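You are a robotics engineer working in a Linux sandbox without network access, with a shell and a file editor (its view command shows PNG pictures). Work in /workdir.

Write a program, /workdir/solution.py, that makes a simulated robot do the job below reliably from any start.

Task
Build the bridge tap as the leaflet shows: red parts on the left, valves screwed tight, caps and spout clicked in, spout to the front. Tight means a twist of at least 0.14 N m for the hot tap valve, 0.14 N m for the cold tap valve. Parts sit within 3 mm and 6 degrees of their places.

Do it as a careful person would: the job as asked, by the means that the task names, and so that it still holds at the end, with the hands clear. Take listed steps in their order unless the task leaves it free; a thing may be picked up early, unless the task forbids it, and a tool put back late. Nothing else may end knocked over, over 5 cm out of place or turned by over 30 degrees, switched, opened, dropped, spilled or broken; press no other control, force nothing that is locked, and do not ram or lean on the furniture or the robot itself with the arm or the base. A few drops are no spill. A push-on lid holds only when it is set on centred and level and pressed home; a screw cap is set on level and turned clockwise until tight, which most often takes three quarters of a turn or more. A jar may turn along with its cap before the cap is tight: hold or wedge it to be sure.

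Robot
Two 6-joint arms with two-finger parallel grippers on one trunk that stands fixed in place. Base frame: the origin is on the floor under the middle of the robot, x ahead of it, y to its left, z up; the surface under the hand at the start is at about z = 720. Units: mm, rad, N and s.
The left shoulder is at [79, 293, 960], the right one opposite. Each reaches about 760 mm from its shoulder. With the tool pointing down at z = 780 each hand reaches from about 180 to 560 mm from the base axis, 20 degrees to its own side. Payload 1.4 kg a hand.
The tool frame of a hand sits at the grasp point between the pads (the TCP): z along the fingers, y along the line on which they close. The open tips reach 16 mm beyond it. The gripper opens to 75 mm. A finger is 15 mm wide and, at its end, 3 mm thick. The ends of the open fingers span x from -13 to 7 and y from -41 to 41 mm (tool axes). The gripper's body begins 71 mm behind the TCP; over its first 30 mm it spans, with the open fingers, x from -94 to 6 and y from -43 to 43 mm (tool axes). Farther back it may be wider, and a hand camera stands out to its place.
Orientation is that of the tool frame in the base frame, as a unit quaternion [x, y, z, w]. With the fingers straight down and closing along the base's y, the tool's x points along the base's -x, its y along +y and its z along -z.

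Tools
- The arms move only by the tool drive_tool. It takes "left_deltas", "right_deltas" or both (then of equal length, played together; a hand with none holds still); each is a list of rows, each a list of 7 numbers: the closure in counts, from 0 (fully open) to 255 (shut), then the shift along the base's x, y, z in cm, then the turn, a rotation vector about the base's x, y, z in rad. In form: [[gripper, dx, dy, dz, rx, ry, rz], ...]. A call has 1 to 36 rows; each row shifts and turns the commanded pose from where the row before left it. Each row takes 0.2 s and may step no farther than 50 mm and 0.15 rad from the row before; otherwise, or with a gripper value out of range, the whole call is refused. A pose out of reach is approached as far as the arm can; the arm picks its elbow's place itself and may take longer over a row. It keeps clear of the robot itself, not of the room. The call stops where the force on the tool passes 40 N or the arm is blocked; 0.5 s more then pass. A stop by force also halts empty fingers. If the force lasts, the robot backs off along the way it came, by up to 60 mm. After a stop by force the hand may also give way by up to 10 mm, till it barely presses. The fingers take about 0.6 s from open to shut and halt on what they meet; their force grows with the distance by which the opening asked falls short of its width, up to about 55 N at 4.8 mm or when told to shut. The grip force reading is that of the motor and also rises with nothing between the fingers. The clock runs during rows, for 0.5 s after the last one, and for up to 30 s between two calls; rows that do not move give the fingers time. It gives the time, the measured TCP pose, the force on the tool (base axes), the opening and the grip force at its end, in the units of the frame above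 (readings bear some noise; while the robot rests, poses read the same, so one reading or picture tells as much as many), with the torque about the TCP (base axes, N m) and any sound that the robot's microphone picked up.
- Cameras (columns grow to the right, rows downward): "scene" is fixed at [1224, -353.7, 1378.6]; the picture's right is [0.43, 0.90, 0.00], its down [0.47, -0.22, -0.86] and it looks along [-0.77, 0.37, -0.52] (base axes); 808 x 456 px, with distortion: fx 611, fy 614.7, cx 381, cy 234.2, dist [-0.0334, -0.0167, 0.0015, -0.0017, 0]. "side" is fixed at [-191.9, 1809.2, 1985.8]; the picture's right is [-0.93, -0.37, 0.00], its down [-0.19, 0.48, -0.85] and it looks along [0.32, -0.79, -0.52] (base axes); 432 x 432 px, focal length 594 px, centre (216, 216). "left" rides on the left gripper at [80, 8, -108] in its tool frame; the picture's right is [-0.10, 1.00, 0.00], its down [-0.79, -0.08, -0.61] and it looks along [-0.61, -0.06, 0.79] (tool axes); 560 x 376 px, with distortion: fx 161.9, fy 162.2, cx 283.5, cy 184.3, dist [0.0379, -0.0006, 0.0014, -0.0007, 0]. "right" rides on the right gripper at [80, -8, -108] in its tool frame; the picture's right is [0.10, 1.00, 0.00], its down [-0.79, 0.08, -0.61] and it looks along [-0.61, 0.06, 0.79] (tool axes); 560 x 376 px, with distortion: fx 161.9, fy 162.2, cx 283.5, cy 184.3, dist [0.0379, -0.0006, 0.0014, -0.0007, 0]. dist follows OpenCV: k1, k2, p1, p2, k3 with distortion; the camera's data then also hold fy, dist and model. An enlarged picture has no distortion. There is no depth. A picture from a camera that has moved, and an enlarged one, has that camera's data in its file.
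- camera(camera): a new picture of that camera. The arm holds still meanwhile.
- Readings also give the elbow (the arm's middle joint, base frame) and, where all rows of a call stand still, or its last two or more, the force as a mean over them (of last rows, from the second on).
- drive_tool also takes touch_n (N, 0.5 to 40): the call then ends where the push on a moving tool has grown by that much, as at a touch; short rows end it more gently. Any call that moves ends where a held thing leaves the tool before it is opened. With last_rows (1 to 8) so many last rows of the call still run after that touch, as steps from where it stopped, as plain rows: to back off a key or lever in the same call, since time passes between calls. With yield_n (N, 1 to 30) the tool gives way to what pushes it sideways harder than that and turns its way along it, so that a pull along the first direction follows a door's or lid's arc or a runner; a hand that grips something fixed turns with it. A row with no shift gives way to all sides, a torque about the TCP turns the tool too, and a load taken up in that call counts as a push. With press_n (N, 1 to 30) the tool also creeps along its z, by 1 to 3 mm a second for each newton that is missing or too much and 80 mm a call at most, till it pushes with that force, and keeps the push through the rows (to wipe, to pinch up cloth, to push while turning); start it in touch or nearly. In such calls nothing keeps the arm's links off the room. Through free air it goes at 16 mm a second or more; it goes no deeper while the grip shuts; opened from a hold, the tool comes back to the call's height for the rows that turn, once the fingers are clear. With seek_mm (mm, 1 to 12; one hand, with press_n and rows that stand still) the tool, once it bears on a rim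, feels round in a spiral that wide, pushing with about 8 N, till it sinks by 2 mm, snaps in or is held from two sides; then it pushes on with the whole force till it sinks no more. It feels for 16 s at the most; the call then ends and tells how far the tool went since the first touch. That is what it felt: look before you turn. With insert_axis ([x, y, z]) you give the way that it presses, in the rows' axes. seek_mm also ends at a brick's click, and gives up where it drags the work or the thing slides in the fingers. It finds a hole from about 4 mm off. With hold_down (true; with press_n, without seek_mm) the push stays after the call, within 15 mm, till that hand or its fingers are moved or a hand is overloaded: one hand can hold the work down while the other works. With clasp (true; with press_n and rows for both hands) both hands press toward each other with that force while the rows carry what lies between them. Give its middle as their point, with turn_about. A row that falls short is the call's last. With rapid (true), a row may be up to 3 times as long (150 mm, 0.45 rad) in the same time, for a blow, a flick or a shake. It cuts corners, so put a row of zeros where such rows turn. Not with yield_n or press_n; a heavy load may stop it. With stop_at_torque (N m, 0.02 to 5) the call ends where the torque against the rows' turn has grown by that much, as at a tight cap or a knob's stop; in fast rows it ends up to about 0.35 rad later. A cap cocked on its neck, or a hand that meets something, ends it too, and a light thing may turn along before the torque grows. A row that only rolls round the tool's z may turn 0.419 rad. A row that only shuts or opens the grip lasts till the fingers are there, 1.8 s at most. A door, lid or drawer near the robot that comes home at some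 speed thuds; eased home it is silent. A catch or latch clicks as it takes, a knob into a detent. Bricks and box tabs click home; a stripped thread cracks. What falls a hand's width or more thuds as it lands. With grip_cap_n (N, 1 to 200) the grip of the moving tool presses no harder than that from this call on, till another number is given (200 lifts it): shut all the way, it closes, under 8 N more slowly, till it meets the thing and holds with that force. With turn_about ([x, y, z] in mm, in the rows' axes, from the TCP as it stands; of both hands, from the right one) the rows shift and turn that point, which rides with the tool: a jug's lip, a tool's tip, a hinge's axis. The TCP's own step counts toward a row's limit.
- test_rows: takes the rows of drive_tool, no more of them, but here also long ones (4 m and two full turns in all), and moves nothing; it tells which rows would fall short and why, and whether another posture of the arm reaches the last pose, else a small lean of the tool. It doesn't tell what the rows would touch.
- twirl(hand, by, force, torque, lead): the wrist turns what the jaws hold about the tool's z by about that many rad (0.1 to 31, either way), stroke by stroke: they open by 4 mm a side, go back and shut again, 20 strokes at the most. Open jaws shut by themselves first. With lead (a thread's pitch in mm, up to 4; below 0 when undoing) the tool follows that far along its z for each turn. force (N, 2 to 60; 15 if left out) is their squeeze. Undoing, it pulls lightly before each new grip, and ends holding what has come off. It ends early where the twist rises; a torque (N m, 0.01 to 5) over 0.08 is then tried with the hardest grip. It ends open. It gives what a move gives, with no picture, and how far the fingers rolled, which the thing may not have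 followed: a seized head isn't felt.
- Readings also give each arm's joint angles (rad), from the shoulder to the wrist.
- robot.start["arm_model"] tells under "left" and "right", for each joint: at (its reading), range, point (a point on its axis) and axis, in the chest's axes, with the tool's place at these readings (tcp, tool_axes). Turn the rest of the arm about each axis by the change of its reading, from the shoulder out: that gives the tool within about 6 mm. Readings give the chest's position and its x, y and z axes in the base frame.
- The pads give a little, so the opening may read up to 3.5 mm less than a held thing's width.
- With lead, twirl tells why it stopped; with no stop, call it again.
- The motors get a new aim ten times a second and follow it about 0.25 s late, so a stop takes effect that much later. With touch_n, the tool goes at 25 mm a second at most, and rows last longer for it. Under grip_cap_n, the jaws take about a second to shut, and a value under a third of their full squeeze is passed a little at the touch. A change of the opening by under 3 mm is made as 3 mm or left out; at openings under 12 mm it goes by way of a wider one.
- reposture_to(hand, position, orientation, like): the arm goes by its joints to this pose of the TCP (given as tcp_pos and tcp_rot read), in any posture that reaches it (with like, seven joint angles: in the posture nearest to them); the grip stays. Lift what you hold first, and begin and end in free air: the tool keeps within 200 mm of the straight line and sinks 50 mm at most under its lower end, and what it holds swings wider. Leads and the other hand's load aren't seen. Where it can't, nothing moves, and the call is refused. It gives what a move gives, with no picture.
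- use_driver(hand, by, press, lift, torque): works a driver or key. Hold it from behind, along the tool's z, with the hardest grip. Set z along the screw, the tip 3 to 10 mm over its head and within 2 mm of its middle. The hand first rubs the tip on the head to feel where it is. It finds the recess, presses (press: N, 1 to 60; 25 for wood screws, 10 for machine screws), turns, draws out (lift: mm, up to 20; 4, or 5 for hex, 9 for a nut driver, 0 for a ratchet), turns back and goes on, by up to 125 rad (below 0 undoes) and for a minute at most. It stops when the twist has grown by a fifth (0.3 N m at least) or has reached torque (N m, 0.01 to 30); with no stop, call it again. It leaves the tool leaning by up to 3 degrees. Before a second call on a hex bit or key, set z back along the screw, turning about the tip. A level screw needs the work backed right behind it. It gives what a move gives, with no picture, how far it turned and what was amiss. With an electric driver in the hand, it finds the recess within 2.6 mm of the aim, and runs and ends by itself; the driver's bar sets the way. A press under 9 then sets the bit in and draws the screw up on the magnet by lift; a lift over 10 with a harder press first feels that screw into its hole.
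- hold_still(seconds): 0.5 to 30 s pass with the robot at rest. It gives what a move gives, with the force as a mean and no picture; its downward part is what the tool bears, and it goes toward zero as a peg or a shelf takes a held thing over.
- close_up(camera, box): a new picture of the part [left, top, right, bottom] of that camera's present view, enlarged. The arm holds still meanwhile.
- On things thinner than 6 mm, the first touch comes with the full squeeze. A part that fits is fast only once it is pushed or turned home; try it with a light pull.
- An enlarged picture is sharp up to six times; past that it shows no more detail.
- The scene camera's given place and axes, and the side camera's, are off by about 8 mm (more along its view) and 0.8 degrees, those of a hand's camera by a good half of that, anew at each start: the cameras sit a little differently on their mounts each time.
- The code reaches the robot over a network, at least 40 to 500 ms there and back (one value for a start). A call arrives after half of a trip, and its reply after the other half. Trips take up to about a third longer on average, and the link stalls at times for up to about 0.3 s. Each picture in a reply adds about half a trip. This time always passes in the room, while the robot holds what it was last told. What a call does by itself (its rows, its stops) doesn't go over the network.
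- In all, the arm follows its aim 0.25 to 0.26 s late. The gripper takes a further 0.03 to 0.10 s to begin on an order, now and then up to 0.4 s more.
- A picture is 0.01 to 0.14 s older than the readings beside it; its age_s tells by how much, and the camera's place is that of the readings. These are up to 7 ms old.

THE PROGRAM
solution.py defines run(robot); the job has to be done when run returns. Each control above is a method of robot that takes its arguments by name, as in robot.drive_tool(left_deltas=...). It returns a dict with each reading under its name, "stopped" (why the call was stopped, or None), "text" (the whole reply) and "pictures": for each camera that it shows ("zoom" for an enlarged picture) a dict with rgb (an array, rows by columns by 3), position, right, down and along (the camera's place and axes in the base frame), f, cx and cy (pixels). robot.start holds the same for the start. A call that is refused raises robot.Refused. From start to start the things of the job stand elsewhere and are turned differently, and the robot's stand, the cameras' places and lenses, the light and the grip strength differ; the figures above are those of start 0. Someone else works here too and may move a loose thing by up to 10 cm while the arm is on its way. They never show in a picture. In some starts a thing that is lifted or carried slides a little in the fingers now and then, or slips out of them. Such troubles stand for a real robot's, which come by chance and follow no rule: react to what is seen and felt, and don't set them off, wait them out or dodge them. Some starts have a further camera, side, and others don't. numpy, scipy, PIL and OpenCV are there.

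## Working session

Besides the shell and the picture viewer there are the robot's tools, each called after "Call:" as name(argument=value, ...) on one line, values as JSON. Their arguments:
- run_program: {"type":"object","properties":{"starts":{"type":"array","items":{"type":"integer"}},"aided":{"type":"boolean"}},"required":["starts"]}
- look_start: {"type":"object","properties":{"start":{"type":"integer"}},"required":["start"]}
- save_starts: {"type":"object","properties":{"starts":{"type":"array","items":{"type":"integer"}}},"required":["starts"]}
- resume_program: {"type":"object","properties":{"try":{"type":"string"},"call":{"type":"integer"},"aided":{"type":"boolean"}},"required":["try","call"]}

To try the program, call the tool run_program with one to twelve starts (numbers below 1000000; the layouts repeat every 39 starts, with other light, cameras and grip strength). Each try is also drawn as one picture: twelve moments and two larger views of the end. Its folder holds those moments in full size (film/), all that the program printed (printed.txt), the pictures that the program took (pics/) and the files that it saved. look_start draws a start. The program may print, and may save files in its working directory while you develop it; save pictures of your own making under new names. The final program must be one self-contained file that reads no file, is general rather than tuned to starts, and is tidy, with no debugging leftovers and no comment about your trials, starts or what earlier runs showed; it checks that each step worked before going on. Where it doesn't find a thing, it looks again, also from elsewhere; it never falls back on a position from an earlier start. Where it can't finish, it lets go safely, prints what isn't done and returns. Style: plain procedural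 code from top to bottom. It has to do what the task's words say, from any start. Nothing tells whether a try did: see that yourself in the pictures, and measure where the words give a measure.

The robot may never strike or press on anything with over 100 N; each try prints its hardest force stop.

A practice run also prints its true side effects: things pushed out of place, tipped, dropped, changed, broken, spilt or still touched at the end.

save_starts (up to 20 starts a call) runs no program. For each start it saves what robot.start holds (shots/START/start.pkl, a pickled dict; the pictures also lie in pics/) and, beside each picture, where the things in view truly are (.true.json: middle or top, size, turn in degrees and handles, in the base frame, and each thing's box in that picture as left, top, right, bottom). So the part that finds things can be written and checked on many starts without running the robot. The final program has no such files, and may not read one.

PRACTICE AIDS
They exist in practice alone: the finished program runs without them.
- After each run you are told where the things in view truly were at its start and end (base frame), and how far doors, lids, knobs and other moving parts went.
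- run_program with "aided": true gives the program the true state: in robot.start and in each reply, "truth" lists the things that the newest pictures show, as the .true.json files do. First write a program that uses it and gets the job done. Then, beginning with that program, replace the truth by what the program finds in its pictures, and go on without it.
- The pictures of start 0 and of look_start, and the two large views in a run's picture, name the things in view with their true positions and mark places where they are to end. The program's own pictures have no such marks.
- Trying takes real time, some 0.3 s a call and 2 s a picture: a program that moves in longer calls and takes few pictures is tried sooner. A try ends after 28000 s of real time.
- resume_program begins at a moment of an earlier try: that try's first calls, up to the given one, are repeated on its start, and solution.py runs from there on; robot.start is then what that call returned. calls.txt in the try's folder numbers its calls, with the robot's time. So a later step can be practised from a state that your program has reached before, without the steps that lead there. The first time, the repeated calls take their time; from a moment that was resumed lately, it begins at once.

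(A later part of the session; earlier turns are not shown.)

```bash
cd /workdir/dev; cat p_plan.py p_work.py
```

```text
from p_see import *

# ---------------------------------------------------------------- room for the hand

SAFE_LOW = LOWEST + [.1, .1, .58, .1, .12, .12]
SAFE_HIGH = HIGHEST - [.1, .1, .1, .08, .12, .12]
FRAME = [box(-60, 183, -470, 470, 775, 922, False), box(-60, 162, -450, 450, 792, 903, False)]  # with and without leeway
FRAME += [box(0, 135, y - 70, y + 70, 885, 1030, False) for y in (-300, 300)]
CLEATS = box(-64, 64, -150, 150, BOARD - 10, BOARD + 8, False)
BENCH = [box(-900, 900, -1200, 1200, TABLE - 60, TABLE, False), box(-185, 145, -400, 400, TABLE - 20, BOARD, False),
         hull([(x + (z + 48) * .2, y, z) for x in (175, 400) for y in (-700, 700) for z in (-48, 260)], False)]
RISE = 50  # how far the hand stands off before and after a grip
WIDE, NARROW = 17, 9  # by how much the fingers open beyond a part's width


def placed(part):
    return moved(part['kind']['solids'], part['T'])


def things(*but):
    """What stands on the bench and the deck, but for the given parts and those that are held."""
    solids = moved(DECK[1:], WORLD['deck']) + WORLD['rests']
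    for part in WORLD['parts']:
        if part['T'] is not None and not any(part is other for other in but + tuple(a['part'] for a in ARMS.values())):
            solids = solids + placed(part)
    return solids


def deck_block():
    return moved([DECK[0], CLEATS], WORLD['deck'])


def surroundings(*but):
    """All that a hand must keep off."""
    return FRAME + moved(BENCH, WORLD['deck']) + deck_block() + things(*but)


def partner(arm):
    return ARMS['left' if arm['hand'] == 'right' else 'right']


def hand_solids(arm):
    return moved(make_gripper(arm['gap']), tool(arm), False)


def feelers(gap):
    return FEELERS[:, :3] + np.outer(FEELERS[:, 3] * gap, Y)


def room(poses, gaps, solids):
    """For tool poses: how much more room than needed the finger tips have, and the rest of the hand."""
    spare = np.empty((len(poses), len(FEELERS)))
    for k in range(0, len(poses), 150):
        T = poses[k:k + 150]
        points = apply(T, FEELERS[:, :3]) + (FEELERS[:, 3] * gaps[k:k + 150, None])[..., None] * T[:, None, :3, 1]
        spare[k:k + 150] = distance(solids, points, 52) - FEELERS[:, 4]
    tips = FEELERS[:, 2] > -5
    return spare[:, tips].min(1), spare[:, ~tips].min(1)


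def wrist_room(arm, poses, solids):
    """For tool poses: how much more room than needed the motor has that juts from the wrist."""
    roll = np.nan_to_num(joints(arm, poses)[:, 5:])
    jut = poses[:, :3, 0] * np.cos(roll) + poses[:, :3, 1] * np.sin(roll)
    return distance(solids, apply(poses, LINKS[5]) - 55 * jut, 70) - 44


def comfort(q):
    """How well the arm likes these joints: minus infinity near a limit or out of reach."""
    margin = np.minimum(q - SAFE_LOW, SAFE_HIGH - q)
    score = -8 * np.maximum(0, .25 - margin).sum(-1) - 3 * q[..., 4] ** 2 - .5 * q[..., 5] ** 2
    score -= 25 * np.maximum(0, -.72 - q[..., 2])
    return np.where((margin > 0).all(-1), score, -np.inf)


def opening(width, leeway=WIDE):
    return np.minimum(width + leeway, 75)


def way_off(T):
    """The way in which an open hand at pose (or poses) T leaves a part: upward, but in the plane of the fingers."""
    way = Z - T[..., :3, 1] * T[..., 2:3, 1]
    return way / (np.linalg.norm(way, axis=-1, keepdims=True) + 1e-9)


def backed(T, by):
    T = T.copy()
    T[..., :3, 3] += by * way_off(T)
    return T


def rate_holds(part, T, rise, solids, allowed=True, give=0):
    """Rates each way of holding a part at pose T (0 at best), for a hand that also goes straight up from there by
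    rise and may lack give (mm) of the room it wants. Gives the scores and the tool's poses, each by hand and hold.
    Without solids, only the reach counts."""
    kind = part['kind']
    poses = (T @ kind['turns'])[None] @ kind['holds'][:, None]
    lever = np.cross(apply(T, kind['centre']) - poses[..., :3, 3] - poses[..., :3, :3] @ PAD, Z)
    strain = kind['weight'] * (np.abs((lever * poses[..., :3, 1]).sum(-1)) / 40 + .5 * np.hypot(*poses[..., :2, 2].T).T)
    for failed in part['failures']:
        strain += 25 * np.maximum(0, (poses * failed)[..., :3, :3].sum((-1, -2)) - 2.7)
    allowed = np.broadcast_to(allowed, (2, len(poses)))
    own = moved(kind['solids'], T)
    checks = [(0, NARROW, solids, np.inf), (0, WIDE + 3, own, np.inf), (.3 * rise, NARROW, solids, np.inf),
              (.3 * rise, WIDE + 3, own, np.inf), (rise, WIDE, solids + own, np.inf), (0, WIDE + 3, solids, 7)]
    scores = np.full((2,) + poses.shape[:2], -np.inf)
    for arm, score, some in zip(ARMS.values(), scores, allowed):
        stations = poses[some], shifted(poses[some], rise * Z), backed(poses[some], rise)
        score[some] = np.min([comfort(joints(arm, S)) for S in stations], axis=0) - strain[some]
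        spare = np.full(score.shape, 10.)
        for height, leeway, others, cost in checks if solids else ():
            k = np.nonzero(score > -30)
            if len(k[0]):
                tips, rest = room(backed(poses[k], height), opening(kind['widths'][k[0]], leeway), others)
                rest = np.minimum(rest, wrist_room(arm, backed(poses[k], height), others))
                spare[k] = np.minimum(spare[k], rest)
                lack = np.maximum(0, -np.minimum(tips, rest))
                score[k] -= np.where(lack > give, cost, 2 * lack)
        k = np.nonzero(score > -30)
        if solids and len(k[0]):
            eyes, aim = apply(backed(poses[k], .8 * rise), arm['lens'][:3, 3]), apply(poses[k], PAD)
            lines = eyes[:, None] + np.linspace(.1, .75, 8)[:, None] * (aim - eyes)[:, None]
            score[k] -= .5 * (10 - np.maximum(0, distance(solids, lines, 10).min(1)))
        score[:] = np.where(score > -30, score + 6 * np.sqrt(np.maximum(spare, 0) / 10) - 6, -np.inf)
    return scores.max(2), poses[np.arange(len(poses)), scores.argmax(2)]


# ---------------------------------------------------------------- moves

JOINT_STEP = np.array([.075, .075, .09, .13, .14, .16])


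def glide(arm, goal, pace=14, learn=True):
    """Takes the tool along a straight line, by pace (mm) a row on average."""
    start = tool(arm)
    length = np.linalg.norm((goal - start)[:3, 3]) + 200 * np.linalg.norm(rotvec(goal[:3, :3] @ start[:3, :3].T))
    path = joints(arm, np.array([between(start, goal, t) for t in eased(int(length / pace) + 2)]))
    return follow(arm, path, learn)


def steer(arm, goal, within=(1.2, 1.5, .025, .025), point=PAD, along=Z, tries=8):
    """Corrects the tool till a point of it is within bounds (sideways, height, tilt, turn), by as few joints as will
    do, the wrist first. Sideways is measured across the direction along."""
    weigh = np.diag(1 / np.array(within)[[0, 0, 1, 2, 2, 3]])
    weigh[:2, 2] = -along[:2] / along[2] / within[0]
    for attempt in range(tries + 1):
        T = tool(arm)
        miss = weigh @ np.r_[apply(goal, point) - apply(T, point), rotvec(goal[:3, :3] @ T[:3, :3].T)]
        if np.abs(np.r_[np.hypot(*miss[:2]), miss[2:]]).max() < 1 or attempt == tries:
            log('steer', attempt, miss)  # dev
            return attempt < tries
        J = weigh @ rates(arm, point)
        for used in ([3, 4, 5], [0, 3, 4, 5], [1, 3, 4, 5], [0, 1, 3, 4, 5], [0, 1, 2, 3, 4, 5]):
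            step = np.zeros(6)
            step[used] = np.linalg.solve(J[:, used].T @ J[:, used] + 100 * np.eye(len(used)), J[:, used].T @ miss)
            if np.abs(miss - J @ step).max() < .6:
                break
        step *= min(1, .06 / np.abs(step).max())
        follow(arm, [arm['q'] + step * t for t in eased(1 + int(np.abs(step).max() / .02))])


def rates(arm, point):
    """How a point of the tool, and its turn, change with each joint."""
    T = tool(arm)
    steps = [tool(arm, arm['q'] + step) for step in np.eye(6) * 1e-4]
    return np.array([np.r_[apply(S, point) - apply(T, point), rotvec(S[:3, :3] @ T[:3, :3].T)] for S in steps]).T * 1e4


def raised(arm, T, height):
    """Joints for a pose lifted to a height, clear of the frame and drawn toward the arm as far as its reach asks."""
    points = apply(T, feelers(arm['gap']))
    T = shifted(T, X * (205 - points[points[:, 2] < 920, 0].min(initial=205)))
    inward = unit((arm['hub'] - T[:3, 3]) * [1, 1, 0])
    lift = max(0, height - T[2, 3])
    for share, pull in [(1, d) for d in range(0, 121, 15)] + [(.6, 0), (.6, 30), (.3, 0), (.3, 15)]:
        q = joints(arm, shifted(T, share * lift * Z + pull * inward))
        if ((q > LOWEST + [.05, .05, .45, .05, .05, .05]) & (q < HIGHEST - .05)).all():
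            return q
    return joints(arm, T)


def route(stations, haste):
    """Rows of joints that run through these stations without a halt, slowly at both ends."""
    stations = np.array(stations)
    marks = np.r_[0, np.cumsum((np.abs(np.diff(stations, axis=0)) / JOINT_STEP).max(1) / haste + 1e-6)]
    at = eased(int(marks[-1] * 1.15) + 3) * marks[-1]
    return np.array([np.interp(at, marks, column) for column in stations.T]).T


def find_way(arm, goal, heights):
    """Rows of joints to a pose, by the first of these heights over the deck that keeps the hand and what it holds
    well clear of everything."""
    start, end = tool(arm), joints(arm, goal)
    solids = surroundings() + hand_solids(partner(arm))
    points, needs = feelers(arm['gap']), FEELERS[:, 4]
    if arm['part']:
        carried = apply(arm['held'], arm['part']['kind']['skin'])
        points, needs = np.r_[points, carried], np.r_[needs, np.ones(len(carried))]
    best = None
    for height in WORLD['deck'][2, 3] + np.array(heights):
        path = route([arm['q'], raised(arm, start, height), raised(arm, goal, height), end], .7 if arm['part'] else 1)
        poses = np.array([tool(arm, q) for pair in zip((np.r_[[arm['q']], path[:-1]] + path) / 2, path) for q in pair])
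        spare = np.minimum((distance(solids, apply(poses, points), 65) - needs).min(1), wrist_room(arm, poses, solids))
        away = [np.linalg.norm((poses - T)[:, :2, 3], axis=1) for T in (start, goal)]
        wanted = np.minimum(22, np.minimum(min(spare[0], 22) - 2 + away[0] * .4, min(spare[-1], 22) - 2 + away[1] * .4))
        if best is None or (spare - wanted).min() > best[0] + 1:
            best = (spare - wanted).min(), path
        if best[0] >= 0:
            break
    log('travel', arm['hand'], goal[:3, 3], 'rows', len(best[1]), 'spare', best[0])  # dev
    return best[1]


def travel(arm, goal):
    """Takes the hand to a pose; by a higher way if it is stopped on the first. Tells whether it got there."""
    for heights in ([0, 60, 100, 140, 180, 230, 290, 360], [230, 290, 360]) if np.isfinite(joints(arm, goal)).all() else ():
        if follow(arm, find_way(arm, goal, heights)) or np.abs(arm['q'] - joints(arm, goal)).max() < .04:
            return True
    return False


def park(arm):
    side = np.sign(arm['hub'][1])
    goal = tool_pose([270, side * 470, WORLD['deck'][2, 3] + 220], side * .65, .25)
    if np.linalg.norm((tool(arm) - goal)[:3, 3]) > 40:
        travel(arm, goal)


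def take_turn(hand):
    """Gives the arm that is to work next, with the other out of its way."""
    park(partner(ARMS[hand]))
    return ARMS[hand]


def counts(gap):
    return int(np.clip(255 * (1 - gap / 75), 0, 255))


def set_gap(arm, gap):
    """Opens the fingers to a gap; 0 shuts them with all their force."""
    arm['grip'] = counts(gap)
    send(arm, [at_rest(arm, arm['q'])] * 2)
from p_hold import *

# ---------------------------------------------------------------- screwing

STEM, NUT = 33, 12.5  # how high over a valve's seat the pads take its stem, and its nut
TIGHT = .35  # N m


def round_valve(seat, height, azimuth, pitch):
    return tool_pose(seat[:3, 3] + height * Z, azimuth, pitch) @ pose(-PAD)


def plan_strokes(part):
    """The hand and the tool's lean that give the longest stroke round a valve, and the azimuths of its ends."""
    seat, solids, angles = seat_of(part), surroundings(part), np.radians(np.arange(-120, 121, 5))
    plans = []
    for (hand, arm), pitch in itertools.product(ARMS.items(), np.radians(np.arange(25, 66, 5))):
        good = np.ones(len(angles), bool)
        for height, gap in ((STEM + 6, 26.), (NUT, 42.)):
            poses = np.array([round_valve(seat, height, a, pitch) for a in angles])
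            q = joints(arm, poses)
            good &= (comfort(q) > -6) & (q[:, 2] > -.8) & (room(poses, np.full(len(poses), gap), solids)[1] > 2)
        for usable, run in itertools.groupby(range(len(angles)), good.__getitem__):
            run = list(run)
            spare = max(0, len(run) - 27) // 2
            if usable:
                plans.append((min(len(run), 27) + .2 * spare - 6 * pitch, hand, pitch, angles[run[-1] - spare], angles[run[0] + spare]))
    return max(plans)[1:] if plans else None


def swing_round(arm, axis, angle, pace, **options):
    """Takes the tool round the upright axis through a point."""
    T = tool(arm)
    poses = np.array([turned(T, Z * angle * t, axis) for t in eased(int(abs(angle) / pace) + 2)])
    return follow(arm, joints(arm, poses), False, **options)


def azimuth_of(arm):
    return heading(tool(arm)[:3, 1]) - np.pi / 2


def run_down(arm, part, pitch, first, last):
    """Turns the valve in by its stem, stroke by stroke. Tells whether it came down to its seat."""
    heights = []
    while len(heights) < 30:
        height, seat, _ = sight_seated(arm, part)
        heights.append(height)
        if max(heights[-2:]) < .7 or len(heights) > 4 and heights[-5] - height < .5:
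            break
        steer(arm, round_valve(seat, STEM + height, first, pitch), (2.2, 3, .035, .08), tries=4)
        set_gap(arm, 0)
        swing_round(arm, seat[:3, 3], last - first, .085, push=np.r_[-1.5 * Z, 0, 0, 0])
        set_gap(arm, 24)
        back = [round_valve(seat, STEM + height, last + (first - last) * t, pitch) for t in eased(int((first - last) / .12) + 2)]
        follow(arm, joints(arm, np.array(back)))
    return heights[-1] < 1.5


def tighten(arm, part, pitch, first, last):
    """Turns the valve by the flats of its nut till the torque stops it and it goes no farther."""
    flats, middle, stops = np.pi / 6, (first + last) / 2 + .15, 0
    set_gap(arm, 42)
    for attempt in range(10):
        height, seat, _ = sight_seated(arm, part)
        goal = round_valve(seat, NUT + height, middle + wrap(heading(part['T'][:3, 0]) + flats - middle, np.pi / 3), pitch)
        if np.linalg.norm((tool(arm) - goal)[:3, 3]) > 6 or abs(azimuth_of(arm) - heading(goal[:3, 2])) > .06:
            glide(arm, shifted(goal, 7 * Z))
            steer(arm, shifted(goal, 7 * Z), (2, 3, .03, .05), tries=3)
            glide(arm, goal, 4, learn=False)
        steer(arm, goal, (1.6, 1.6, .03, .04), tries=5)
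        set_gap(arm, 0)
        gap, before, stopped = arm['gap'], azimuth_of(arm), False
        if gap > 24.6:
            flats += np.pi / 6
        elif gap > 20:
            swing_round(arm, seat[:3, 3], -.5, .016, stop_at_torque=TIGHT)
            stopped = 'torque' in str(WORLD['stopped'])
        gone = before - azimuth_of(arm)
        log('tighten gap', gap, 'stopped', stopped, 'gone', np.degrees(gone))  # dev
        set_gap(arm, 42)
        stops += stopped
        if stopped and stops > 1 and gone < .06:
            return sight_seated(arm, part)[0] < 1.2
    return False


def screw(part):
    """Screws a valve that rests on its thread down and tight. Tells whether it is."""
    strokes = plan_strokes(part)
    if strokes is None:
        return False
    hand, pitch, first, last = strokes
    log('strokes', hand, np.degrees([pitch, first, last]))  # dev
    arm = take_turn(hand)
    arm['grip'] = counts(24)
    if not travel(arm, round_valve(seat_of(part), STEM + 41, first, pitch)):
        return False
    height, seat, _ = sight_seated(arm, part)
    glide(arm, round_valve(seat, STEM + height, first, pitch), 6)
    done = run_down(arm, part, pitch, first, last) and tighten(arm, part, pitch, first, last)
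    glide(arm, shifted(tool(arm), 65 * Z), 8, learn=False)
    return done
```

```bash
cd /workdir/dev; cat p_hold.py
```

```text
from p_plan import *

# ---------------------------------------------------------------- picking up and letting go

def is_level(T):
    return abs(T[2, 2]) > .9988


def levelled(T, middle):
    return turned(T, swing(T[:3, 2], Z * T[2, 2]), apply(T, middle))


def tints(view):
    """Maps of how yellow, red, blue and green a picture is."""
    if 'tints' not in view:
        r, g, b = cv2.split(np.log(cv2.GaussianBlur(view['rgb'], (0, 0), 1) + 12))
        view['tints'] = cv2.merge([(g - b) - .6 * (r - g), (r - g) - .6 * (g - b), b - r, g - r])
    return view['tints']


def colours(view, kind, T, screens):
    """For each point of a part that shows: how yellow it is, and whether it is red (1) or blue (-1)."""
    world, eye = apply(T, kind['paint']), view['T'][:3, 3]
    nearer = world + (eye - world) / np.linalg.norm(eye - world, axis=1)[:, None] * 1.5
    shown = in_view(view, world, 2) & ~hidden(moved(kind['solids'], T) + screens, nearer, eye)
    tint = sample(tints(view), project(view, world[None])[0])[0, shown]
    return tint[:, 0], 1. * (tint[:, 1] > .55) - (tint[:, 2] > .4)


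def wrong_colour(view, part, T, screens):
    """Whether what is taken for a valve or a cap has the colour of the other one."""
    paint = colours(view, part['kind'], T, screens)[1]
    log('paint', part['name'], paint.sum(), len(paint))  # dev
    return part['sort'] in ('valve', 'cap') and -part['side'] * paint.sum() > .04 * len(paint) + 2


def sight_part(arm, part, radius):
    """Looks at a loose part from where the hand is, and corrects its pose. Tells whether it is there."""
    kind, T = part['kind'], part['T']
    view = look(arm, apply(T, kind['skin']), radius + 2)
    tilt = .008 if is_level(T) and kind['order'] != 1 else .08
    twists = [T[:3, 2] * a * (3 if kind['order'] == 6 else 1) for a in (-.12, .12)] if kind['order'] > 1 else []
    screens = view['hand'] + hand_solids(partner(arm)) + things(part)
    T, share = seek(kind['solids'], T, [view], [5, 5, 4, tilt, tilt, .1], kind['middle'], screens, radius, twists)
    show(view, [(kind['solids'], T)], '%s %.2f %s' % (part['name'], share, apply(T, kind['middle']) - apply(part['T'], kind['middle'])))  # dev
    moved_by = np.linalg.norm(apply(T, kind['middle']) - apply(part['T'], kind['middle']))
    found = share > (.27 if moved_by < 7 else .36) and not wrong_colour(view, part, T, screens)
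    if found:
        part['T'] = T
    return found


def holding(arm):
    """Tells whether the part is still between the fingers. If not, its place is no longer known."""
    if arm['part'] and abs(arm['gap'] - arm['width'] + 1) > 5:
        log('LOST', arm['part']['name'], arm['gap'])  # dev
        arm['part']['T'] = arm['part'] = arm['load'] = None
    return arm['part'] is not None


def grasp(arm, part, goal, width, way):
    """Comes to a part from the side of way, with the tool at about this pose, and grips it. Tells whether it has it."""
    hold = inv(part['T']) @ goal
    leeway = WIDE if min(room(goal[None], opening(np.array([width + 2])), surroundings(part))) > 0 else NARROW
    arm['grip'], arm['width'] = counts(opening(width, leeway)), width
    if not travel(arm, shifted(goal, RISE * way)):
        part['failures'].append(goal)
        part['evidence'] = 0
        return False
    for radius in (28, 8):
        before = part['T']
        if not sight_part(arm, part, radius):
            part['T'] = None
            return False
        if not part['kind']['order'] in (1, 4):
            part['T'] = nearest_like(part['kind'], part['T'], before)
        goal = part['T'] @ hold
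        if radius > 8:
            glide(arm, shifted(goal, 24 * way))
            steer(arm, shifted(goal, 24 * way), (leeway / 7, 4, .03, .045), tries=4)
    glide(arm, shifted(goal, way), 6, learn=False)
    steer(arm, goal, (1.4, 1.4, .03, .045), tries=5)
    held = inv(tool(arm)) @ part['T']
    if np.linalg.norm(apply(tool(arm), PAD) - apply(goal, PAD)) < 5:
        set_gap(arm, 0)
    log('gripped', part['name'], arm['gap'], width)  # dev
    if abs(arm['gap'] - width + 1) > 4:
        part['failures'].append(goal)
        set_gap(arm, opening(width, leeway))
        glide(arm, shifted(tool(arm), RISE * way), 8, learn=False)
        return False
    arm['part'], arm['held'] = part, shifted(held, -Y * apply(held, apply(hold, PAD))[1])
    arm['load'] = part['kind']['weight'], apply(held, part['kind']['centre'])
    return True


def pick(arm, part, goal, width):
    if grasp(arm, part, goal, width, way_off(goal)):
        glide(arm, shifted(tool(arm), RISE * Z), 8, learn=False)
    return holding(arm)


def carried(arm):
    return tool(arm) @ arm['held']


def sight_held(arm, view, screens):
    """Corrects the pose of the part in the hand. Gives the share of its outline that was found."""
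    kind, held = arm['part']['kind'], arm['held']
    back = inv(view['tool'])
    own, screens = dict(view, T=back @ view['T']), moved(view['hand'] + screens, back)
    pivot = apply(inv(held), PAD)
    held, share, _ = fit(kind['solids'], held, [own], [1.5, .5, 1.5, .015, .03, .015], pivot, screens, 12)
    if share < .5:
        other, better = seek(kind['solids'], held, [own], [3, 1, 3, .03, .15, .03], pivot, screens, 12,
                             [Y * a for a in (-.45, -.3, -.15, .15, .3, .45)])
        if better > share + .06:
            held, share = other, better
    arm['held'] = held
    return share


def check_hold(arm):
    """Looks at how the part sits in the fingers. Tells whether the hand still has it."""
    if holding(arm):
        view = look(arm, apply(carried(arm), arm['part']['kind']['skin']))
        share = sight_held(arm, view, things())
        show(view, [(arm['part']['kind']['solids'], carried(arm))], 'hold %.2f %s' % (share, arm['held'][:3, 3].round(1)))  # dev
    return holding(arm)


def let_go(arm, way):
    """Opens the fingers and draws the hand back."""
    leeway = WIDE if min(room(tool(arm)[None], opening(np.array([arm['width']])), things())) > 0 else NARROW
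    arm['part']['T'] = carried(arm)
    arm['part'] = arm['load'] = None
    send(arm, [at_rest(arm, arm['q'])])
    set_gap(arm, opening(arm['width'], leeway))
    glide(arm, shifted(tool(arm), RISE * way), 8, learn=False)


def sink(arm, depth):
    """Lets the shoulder alone take the held part down, so that friction keeps the other joints where they are."""
    shoulder = np.eye(6)[1] * depth / -rates(arm, apply(arm['held'], arm['part']['kind']['tip']))[2, 1]
    send(arm, [command(arm, arm['q'] + shoulder * t, np.array([0, 1, 0, .3, 0, 0])) for t in (.3, .6, 1, 1)])


def put_down(arm, part, stand, goal):
    """Sets the held part down at the pose stand, unless something is in the way there. goal is about where the tool
    ends."""
    if travel(arm, shifted(goal, RISE * Z)) and check_hold(arm):
        goal = nearest_like(part['kind'], stand, carried(arm)) @ inv(arm['held'])
        glide(arm, shifted(goal, 10 * Z), 8)
        steer(arm, shifted(goal, 8 * Z), (5, 4, .03, .08), tries=3)
        sink(arm, min((tool(arm) - goal)[2, 3], 14) + 8)
        log('put down, over by', (tool(arm) - goal)[2, 3])  # dev
    if holding(arm) and (tool(arm) - goal)[2, 3] > 9 and len(WORLD['blocked']) < 6:
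        WORLD['blocked'] += moved([lathe([(0, -20, 0), (35, -20, 0), (35, 10, 0), (0, 10, 0)], seen=False)],
                                  pose(apply(stand, part['kind']['middle'])))
        glide(arm, shifted(tool(arm), RISE * Z), 8, learn=False)
    elif holding(arm):
        let_go(arm, way_off(tool(arm)))
        if not sight_part(arm, part, 20):
            part['T'] = None


# ---------------------------------------------------------------- putting in place

SQUARE = ('handle', 'spout')  # the parts that can turn on their seats, but must stand square
THREAD = 5.5  # how high over its seat a valve rests on its thread


def seat_of(part):
    return (part['base']['T'] if part['base'] else WORLD['deck']) @ part['seat']


def nearest_like(kind, seat, T):
    """Of the poses that come to the same as the seat, the one nearest to T."""
    own = inv(seat) @ T
    angle = heading((rot(swing(own[:3, 2], Z)) @ own[:3, :3])[:, 0])
    return seat @ spin(angle - wrap(angle, 2 * np.pi / kind['order']) if kind['order'] in (1, 4) else angle)


def work_under(part):
    """The seated parts that show where a part's seat is, and their solids in the seat's frame."""
    under = [p for p in WORLD['parts'] if p['seated'] and p is not part and (p is part['base'] or p['base'] is part['base'])]
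    solids = [s for p in under for s in placed(p)] + ([] if part['base'] else moved(DECK, WORLD['deck']))
    return under, moved(solids, inv(seat_of(part)))


def find_work(view, part, seat, screens, doubt):
    """The pose of a part's seat in a picture, sought near the given one and, failing that, farther off."""
    under, work = work_under(part)
    screens = screens + things(part, *under)[len(DECK) - 1:]
    T, share = seek(work, seat, [view], [doubt] * 3 + [.004] * 3, np.zeros(3), screens, 2 * doubt)
    if share < .42:
        other, better = seek(work, seat, [view], [5, 5, 5, .004, .004, .02], np.zeros(3), screens, 30)
        if better > share + .08:
            T, share = other, better
    view['share'] = share  # dev
    return T


def height_seen(arm, seat, T, play):
    """How high a part at pose T stands over its seat. A picture tells distance badly, so the part is moved along the
    line of sight toward the seat's axis: the more, the less play (mm) it has round that axis."""
    off, sight = (T - seat)[:3, 3], unit(T[:3, 3] - apply(tool(arm), arm['lens'][:3, 3]))
    return off[2] - sight[2] * (off[:2] @ sight[:2]) / (sight[:2] @ sight[:2] + (play / 2.5) ** 2)


def sight_seat(arm, part, seat, doubt):
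    """One picture of the held part and the work under it. Corrects the part's pose in the hand; gives the seat's."""
    kind = part['kind']
    near = kind['skin'][kind['skin'][:, 2] < 72]
    view = look(arm, np.r_[apply(carried(arm), near), apply(shifted(seat, -12 * Z), near)], 6)
    held = sight_held(arm, view, moved(work_under(part)[1], seat))
    T = find_work(view, part, seat, view['hand'] + moved(kind['solids'], carried(arm)), doubt)
    show(view, [(work_under(part)[1], T), (kind['solids'], carried(arm))], 'seat %.2f %s held %.2f %s at %s' % (view['share'], (T - seat)[:3, 3].round(1), held, arm['held'][:3, 3].round(1), (inv(T) @ carried(arm))[:3, 3].round(1)))  # dev
    return T


def sight_seated(arm, part, up_to=72):
    """Looks at a part that was left on its seat, up to a height on it. Gives its height over the seat, the seat's pose
    and the share of its outline found."""
    kind, seat = part['kind'], seat_of(part)
    near = kind['skin'][kind['skin'][:, 2] < up_to]
    view = look(arm, np.r_[apply(seat, near), apply(shifted(seat, -20 * Z), near)], 8)
    S = find_work(view, part, seat, view['hand'] + placed(part), 3)
    prior = shifted(part['T'], (S - seat)[:3, 3])
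    screens = view['hand'] + moved(work_under(part)[1], S)
    play, turns = (.15, [0, -20, 20]) if kind['order'] == 6 else (.6, [0, -8, 8, -16, 16] if part['sort'] in SQUARE else [0])
    T, share = max((fit(kind['solids'], prior @ spin(a), [view], [play, play, 2, .004, .004, .2], None, screens, 10)[:2]
                    for a in np.radians(turns)), key=lambda f: f[1])
    show(view, [(work_under(part)[1], S), (kind['solids'], T)], 'seated %.2f %.2f off %s h %.1f yaw %.1f' % (view['share'], share, (S - seat)[:3, 3].round(1), height_seen(arm, S, T, .5), np.degrees(heading((inv(S) @ T)[:3, 0]))))  # dev
    height = height_seen(arm, S, T, .5)
    part['T'] = seat_of(part) @ pose(height * Z) @ spin(heading((inv(S) @ T)[:3, 0]))
    return height, S, share


def height_over(arm, seat):
    return (inv(seat) @ carried(arm))[2, 3]


def line_up(arm, part, seat):
    """Brings the held part just over where it enters, guided by pictures. Gives the seat as last seen, or None."""
    kind = part['kind']
    turn = .006 if part['name'] == 'body' else .03 if kind['order'] in (1, 4) else .2
    hover = 6 + .6 * kind['weight']
    for attempt in range(18):
        if not holding(arm):
            break
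        seat = sight_seat(arm, part, seat, 1.5 if attempt else 4)
        now = carried(arm)
        entry = shifted(nearest_like(kind, seat, now), kind['entry'] * seat[:3, 2])
        tip = apply(arm['held'], kind['tip'])
        way = rates(arm, tip)[:3, 1]
        way = way / -way[2]
        off = apply(now, kind['tip']) - apply(entry, kind['tip'])
        aside, askew = np.linalg.norm(off + way * off[2]), np.abs(rotvec(entry[:3, :3] @ now[:3, :3].T))
        log('line up', attempt, 'off', (off + way * off[2])[:2], off[2], 'tilt', rotvec(entry[:3, :3] @ now[:3, :3].T) * 57.3)  # dev
        slack = 1 + .07 * attempt
        if aside < .4 * kind['catch'] * slack and off[2] < hover + 5 and (askew < slack * np.array([.03, .03, 1.5 * turn])).all():
            return seat
        goal = shifted(entry, -hover * way) @ inv(arm['held'])
        if not np.isfinite(joints(arm, goal)).all():
            break
        if off[2] < 0 and aside > kind['catch']:
            glide(arm, shifted(tool(arm), (10 - off[2]) * Z), 6, learn=False)
        elif off[2] > hover + 7:
            steer(arm, shifted(goal, (off[2] - hover) * Z), (2, 5, .03, 2 * turn), tip, tries=2)
            glide(arm, goal, 6)
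        steer(arm, goal, (kind['catch'] * .35, 3.5, .024, turn), tip, way, 3)


def press(arm, depth, force, circle=0):
    """Pushes the held part straight down by up to depth (mm) with about this force (N), and eases off. With circle
    (mm) the wrist meanwhile takes it round in a widening spiral."""
    tip = apply(arm['held'], arm['part']['kind']['tip'])
    J = rates(arm, tip)
    down = np.linalg.solve(J, np.r_[-depth * Z, 0, 0, 0])
    push, side = -force * np.r_[Z, np.cross(tool(arm)[:3, :3] @ tip, Z)], np.array([0, 1, 1, 1, 0, 0.])
    ramp = np.linspace(0, 1, 3 + int(force / 8))[1:]
    aims = [command(arm, arm['q'] + down * share, side, share * push) for share in np.r_[ramp, 1, 1]]
    for t in np.linspace(0, 1, 16) if circle else ():
        way = np.array([np.cos(4 * np.pi * t), np.sin(4 * np.pi * t)])
        wrist, shake = np.zeros(6), side.copy()
        wrist[3:5] = np.linalg.solve(J[:2, 3:5], way)
        shake[3:5] = np.clip(2 * wrist[3:5] * np.linalg.norm(J[:2, 3:5], axis=0), -1, 1)
        aims.append(command(arm, arm['q'] + down + wrist * circle * (.4 + .6 * t), shake, push))
    aims += [command(arm, arm['q'] + down, 0, share * push) for share in np.r_[ramp[-2::-1], 0, 0]]
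    log('press', depth, force, circle)  # dev
    send(arm, aims)


def enter(arm, part, seat):
    """Lowers the lined-up part into its seat's mouth. Gives the seat as last seen, or None if it did not go in."""
    inside = part['kind']['entry'] - 3.3
    sink(arm, height_over(arm, seat) - inside + 3.7)
    for force, circle in ((3, 1), (5, 2), (0, 0)):
        if not holding(arm):
            break
        seat = sight_seat(arm, part, seat, 2.5)
        if height_seen(arm, seat, carried(arm), 1.5) < inside:
            return seat
        if force:
            press(arm, 3, force, circle)


def push_home(arm, part, seat):
    """Takes the entered part down its seat, with no more force than it needs. Tells whether it is home."""
    sort = part['sort']
    rest = THREAD if sort == 'valve' else 0
    if height_over(arm, seat) > rest + 7:
        glide(arm, shifted(nearest_like(part['kind'], seat, carried(arm)), (rest + 2) * Z) @ inv(arm['held']), 3.5, False)
    sink(arm, min(height_over(arm, seat) - rest, 6) + 4)
    forces = (10, 16, 22, 28, 34, 40, 46, 46) if sort in ('cap', 'bush', 'spout') else (3, 5, 8, 12, 18)
    for attempt, force in enumerate(forces + (0,)):
        if not holding(arm):
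            break
        seat = sight_seat(arm, part, seat, 3)
        height = height_seen(arm, seat, carried(arm), .6) - rest
        if sort in ('cap', 'spout') and (WORLD['clicked'] and height < 2 or not force and height < .8):
            return True
        if sort not in ('cap', 'spout') and height < (2 if sort == 'valve' or attempt > 2 else 1):
            return True
        if force:
            press(arm, np.clip(height, 0, 8) + 1, force, 1.2 * (height > 3.5 and force < 20))
    return False


def insert(arm, part, goal):
    """Carries the held part over its seat and puts it in. goal is about where the tool ends."""
    kind = part['kind']
    if not travel(arm, shifted(goal, (kind['clear'] + 18) * Z)):
        part['failures'].append(goal)
        return False
    WORLD['clicked'] = False
    for attempt in range(4):
        seat = line_up(arm, part, seat_of(part))
        mark('lined ' + part['name'])  # dev
        if seat is None:
            break
        seat = enter(arm, part, seat)
        if seat is not None and push_home(arm, part, seat):
            return True
        if holding(arm):
            glide(arm, shifted(tool(arm), (kind['entry'] + 10 - height_over(arm, seat_of(part))) * Z), 5, learn=False)
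    if holding(arm):
        glide(arm, shifted(tool(arm), (kind['clear'] + 18 - height_over(arm, seat_of(part))) * Z), 6, learn=False)
        part['failures'].append(goal)
    return False
```

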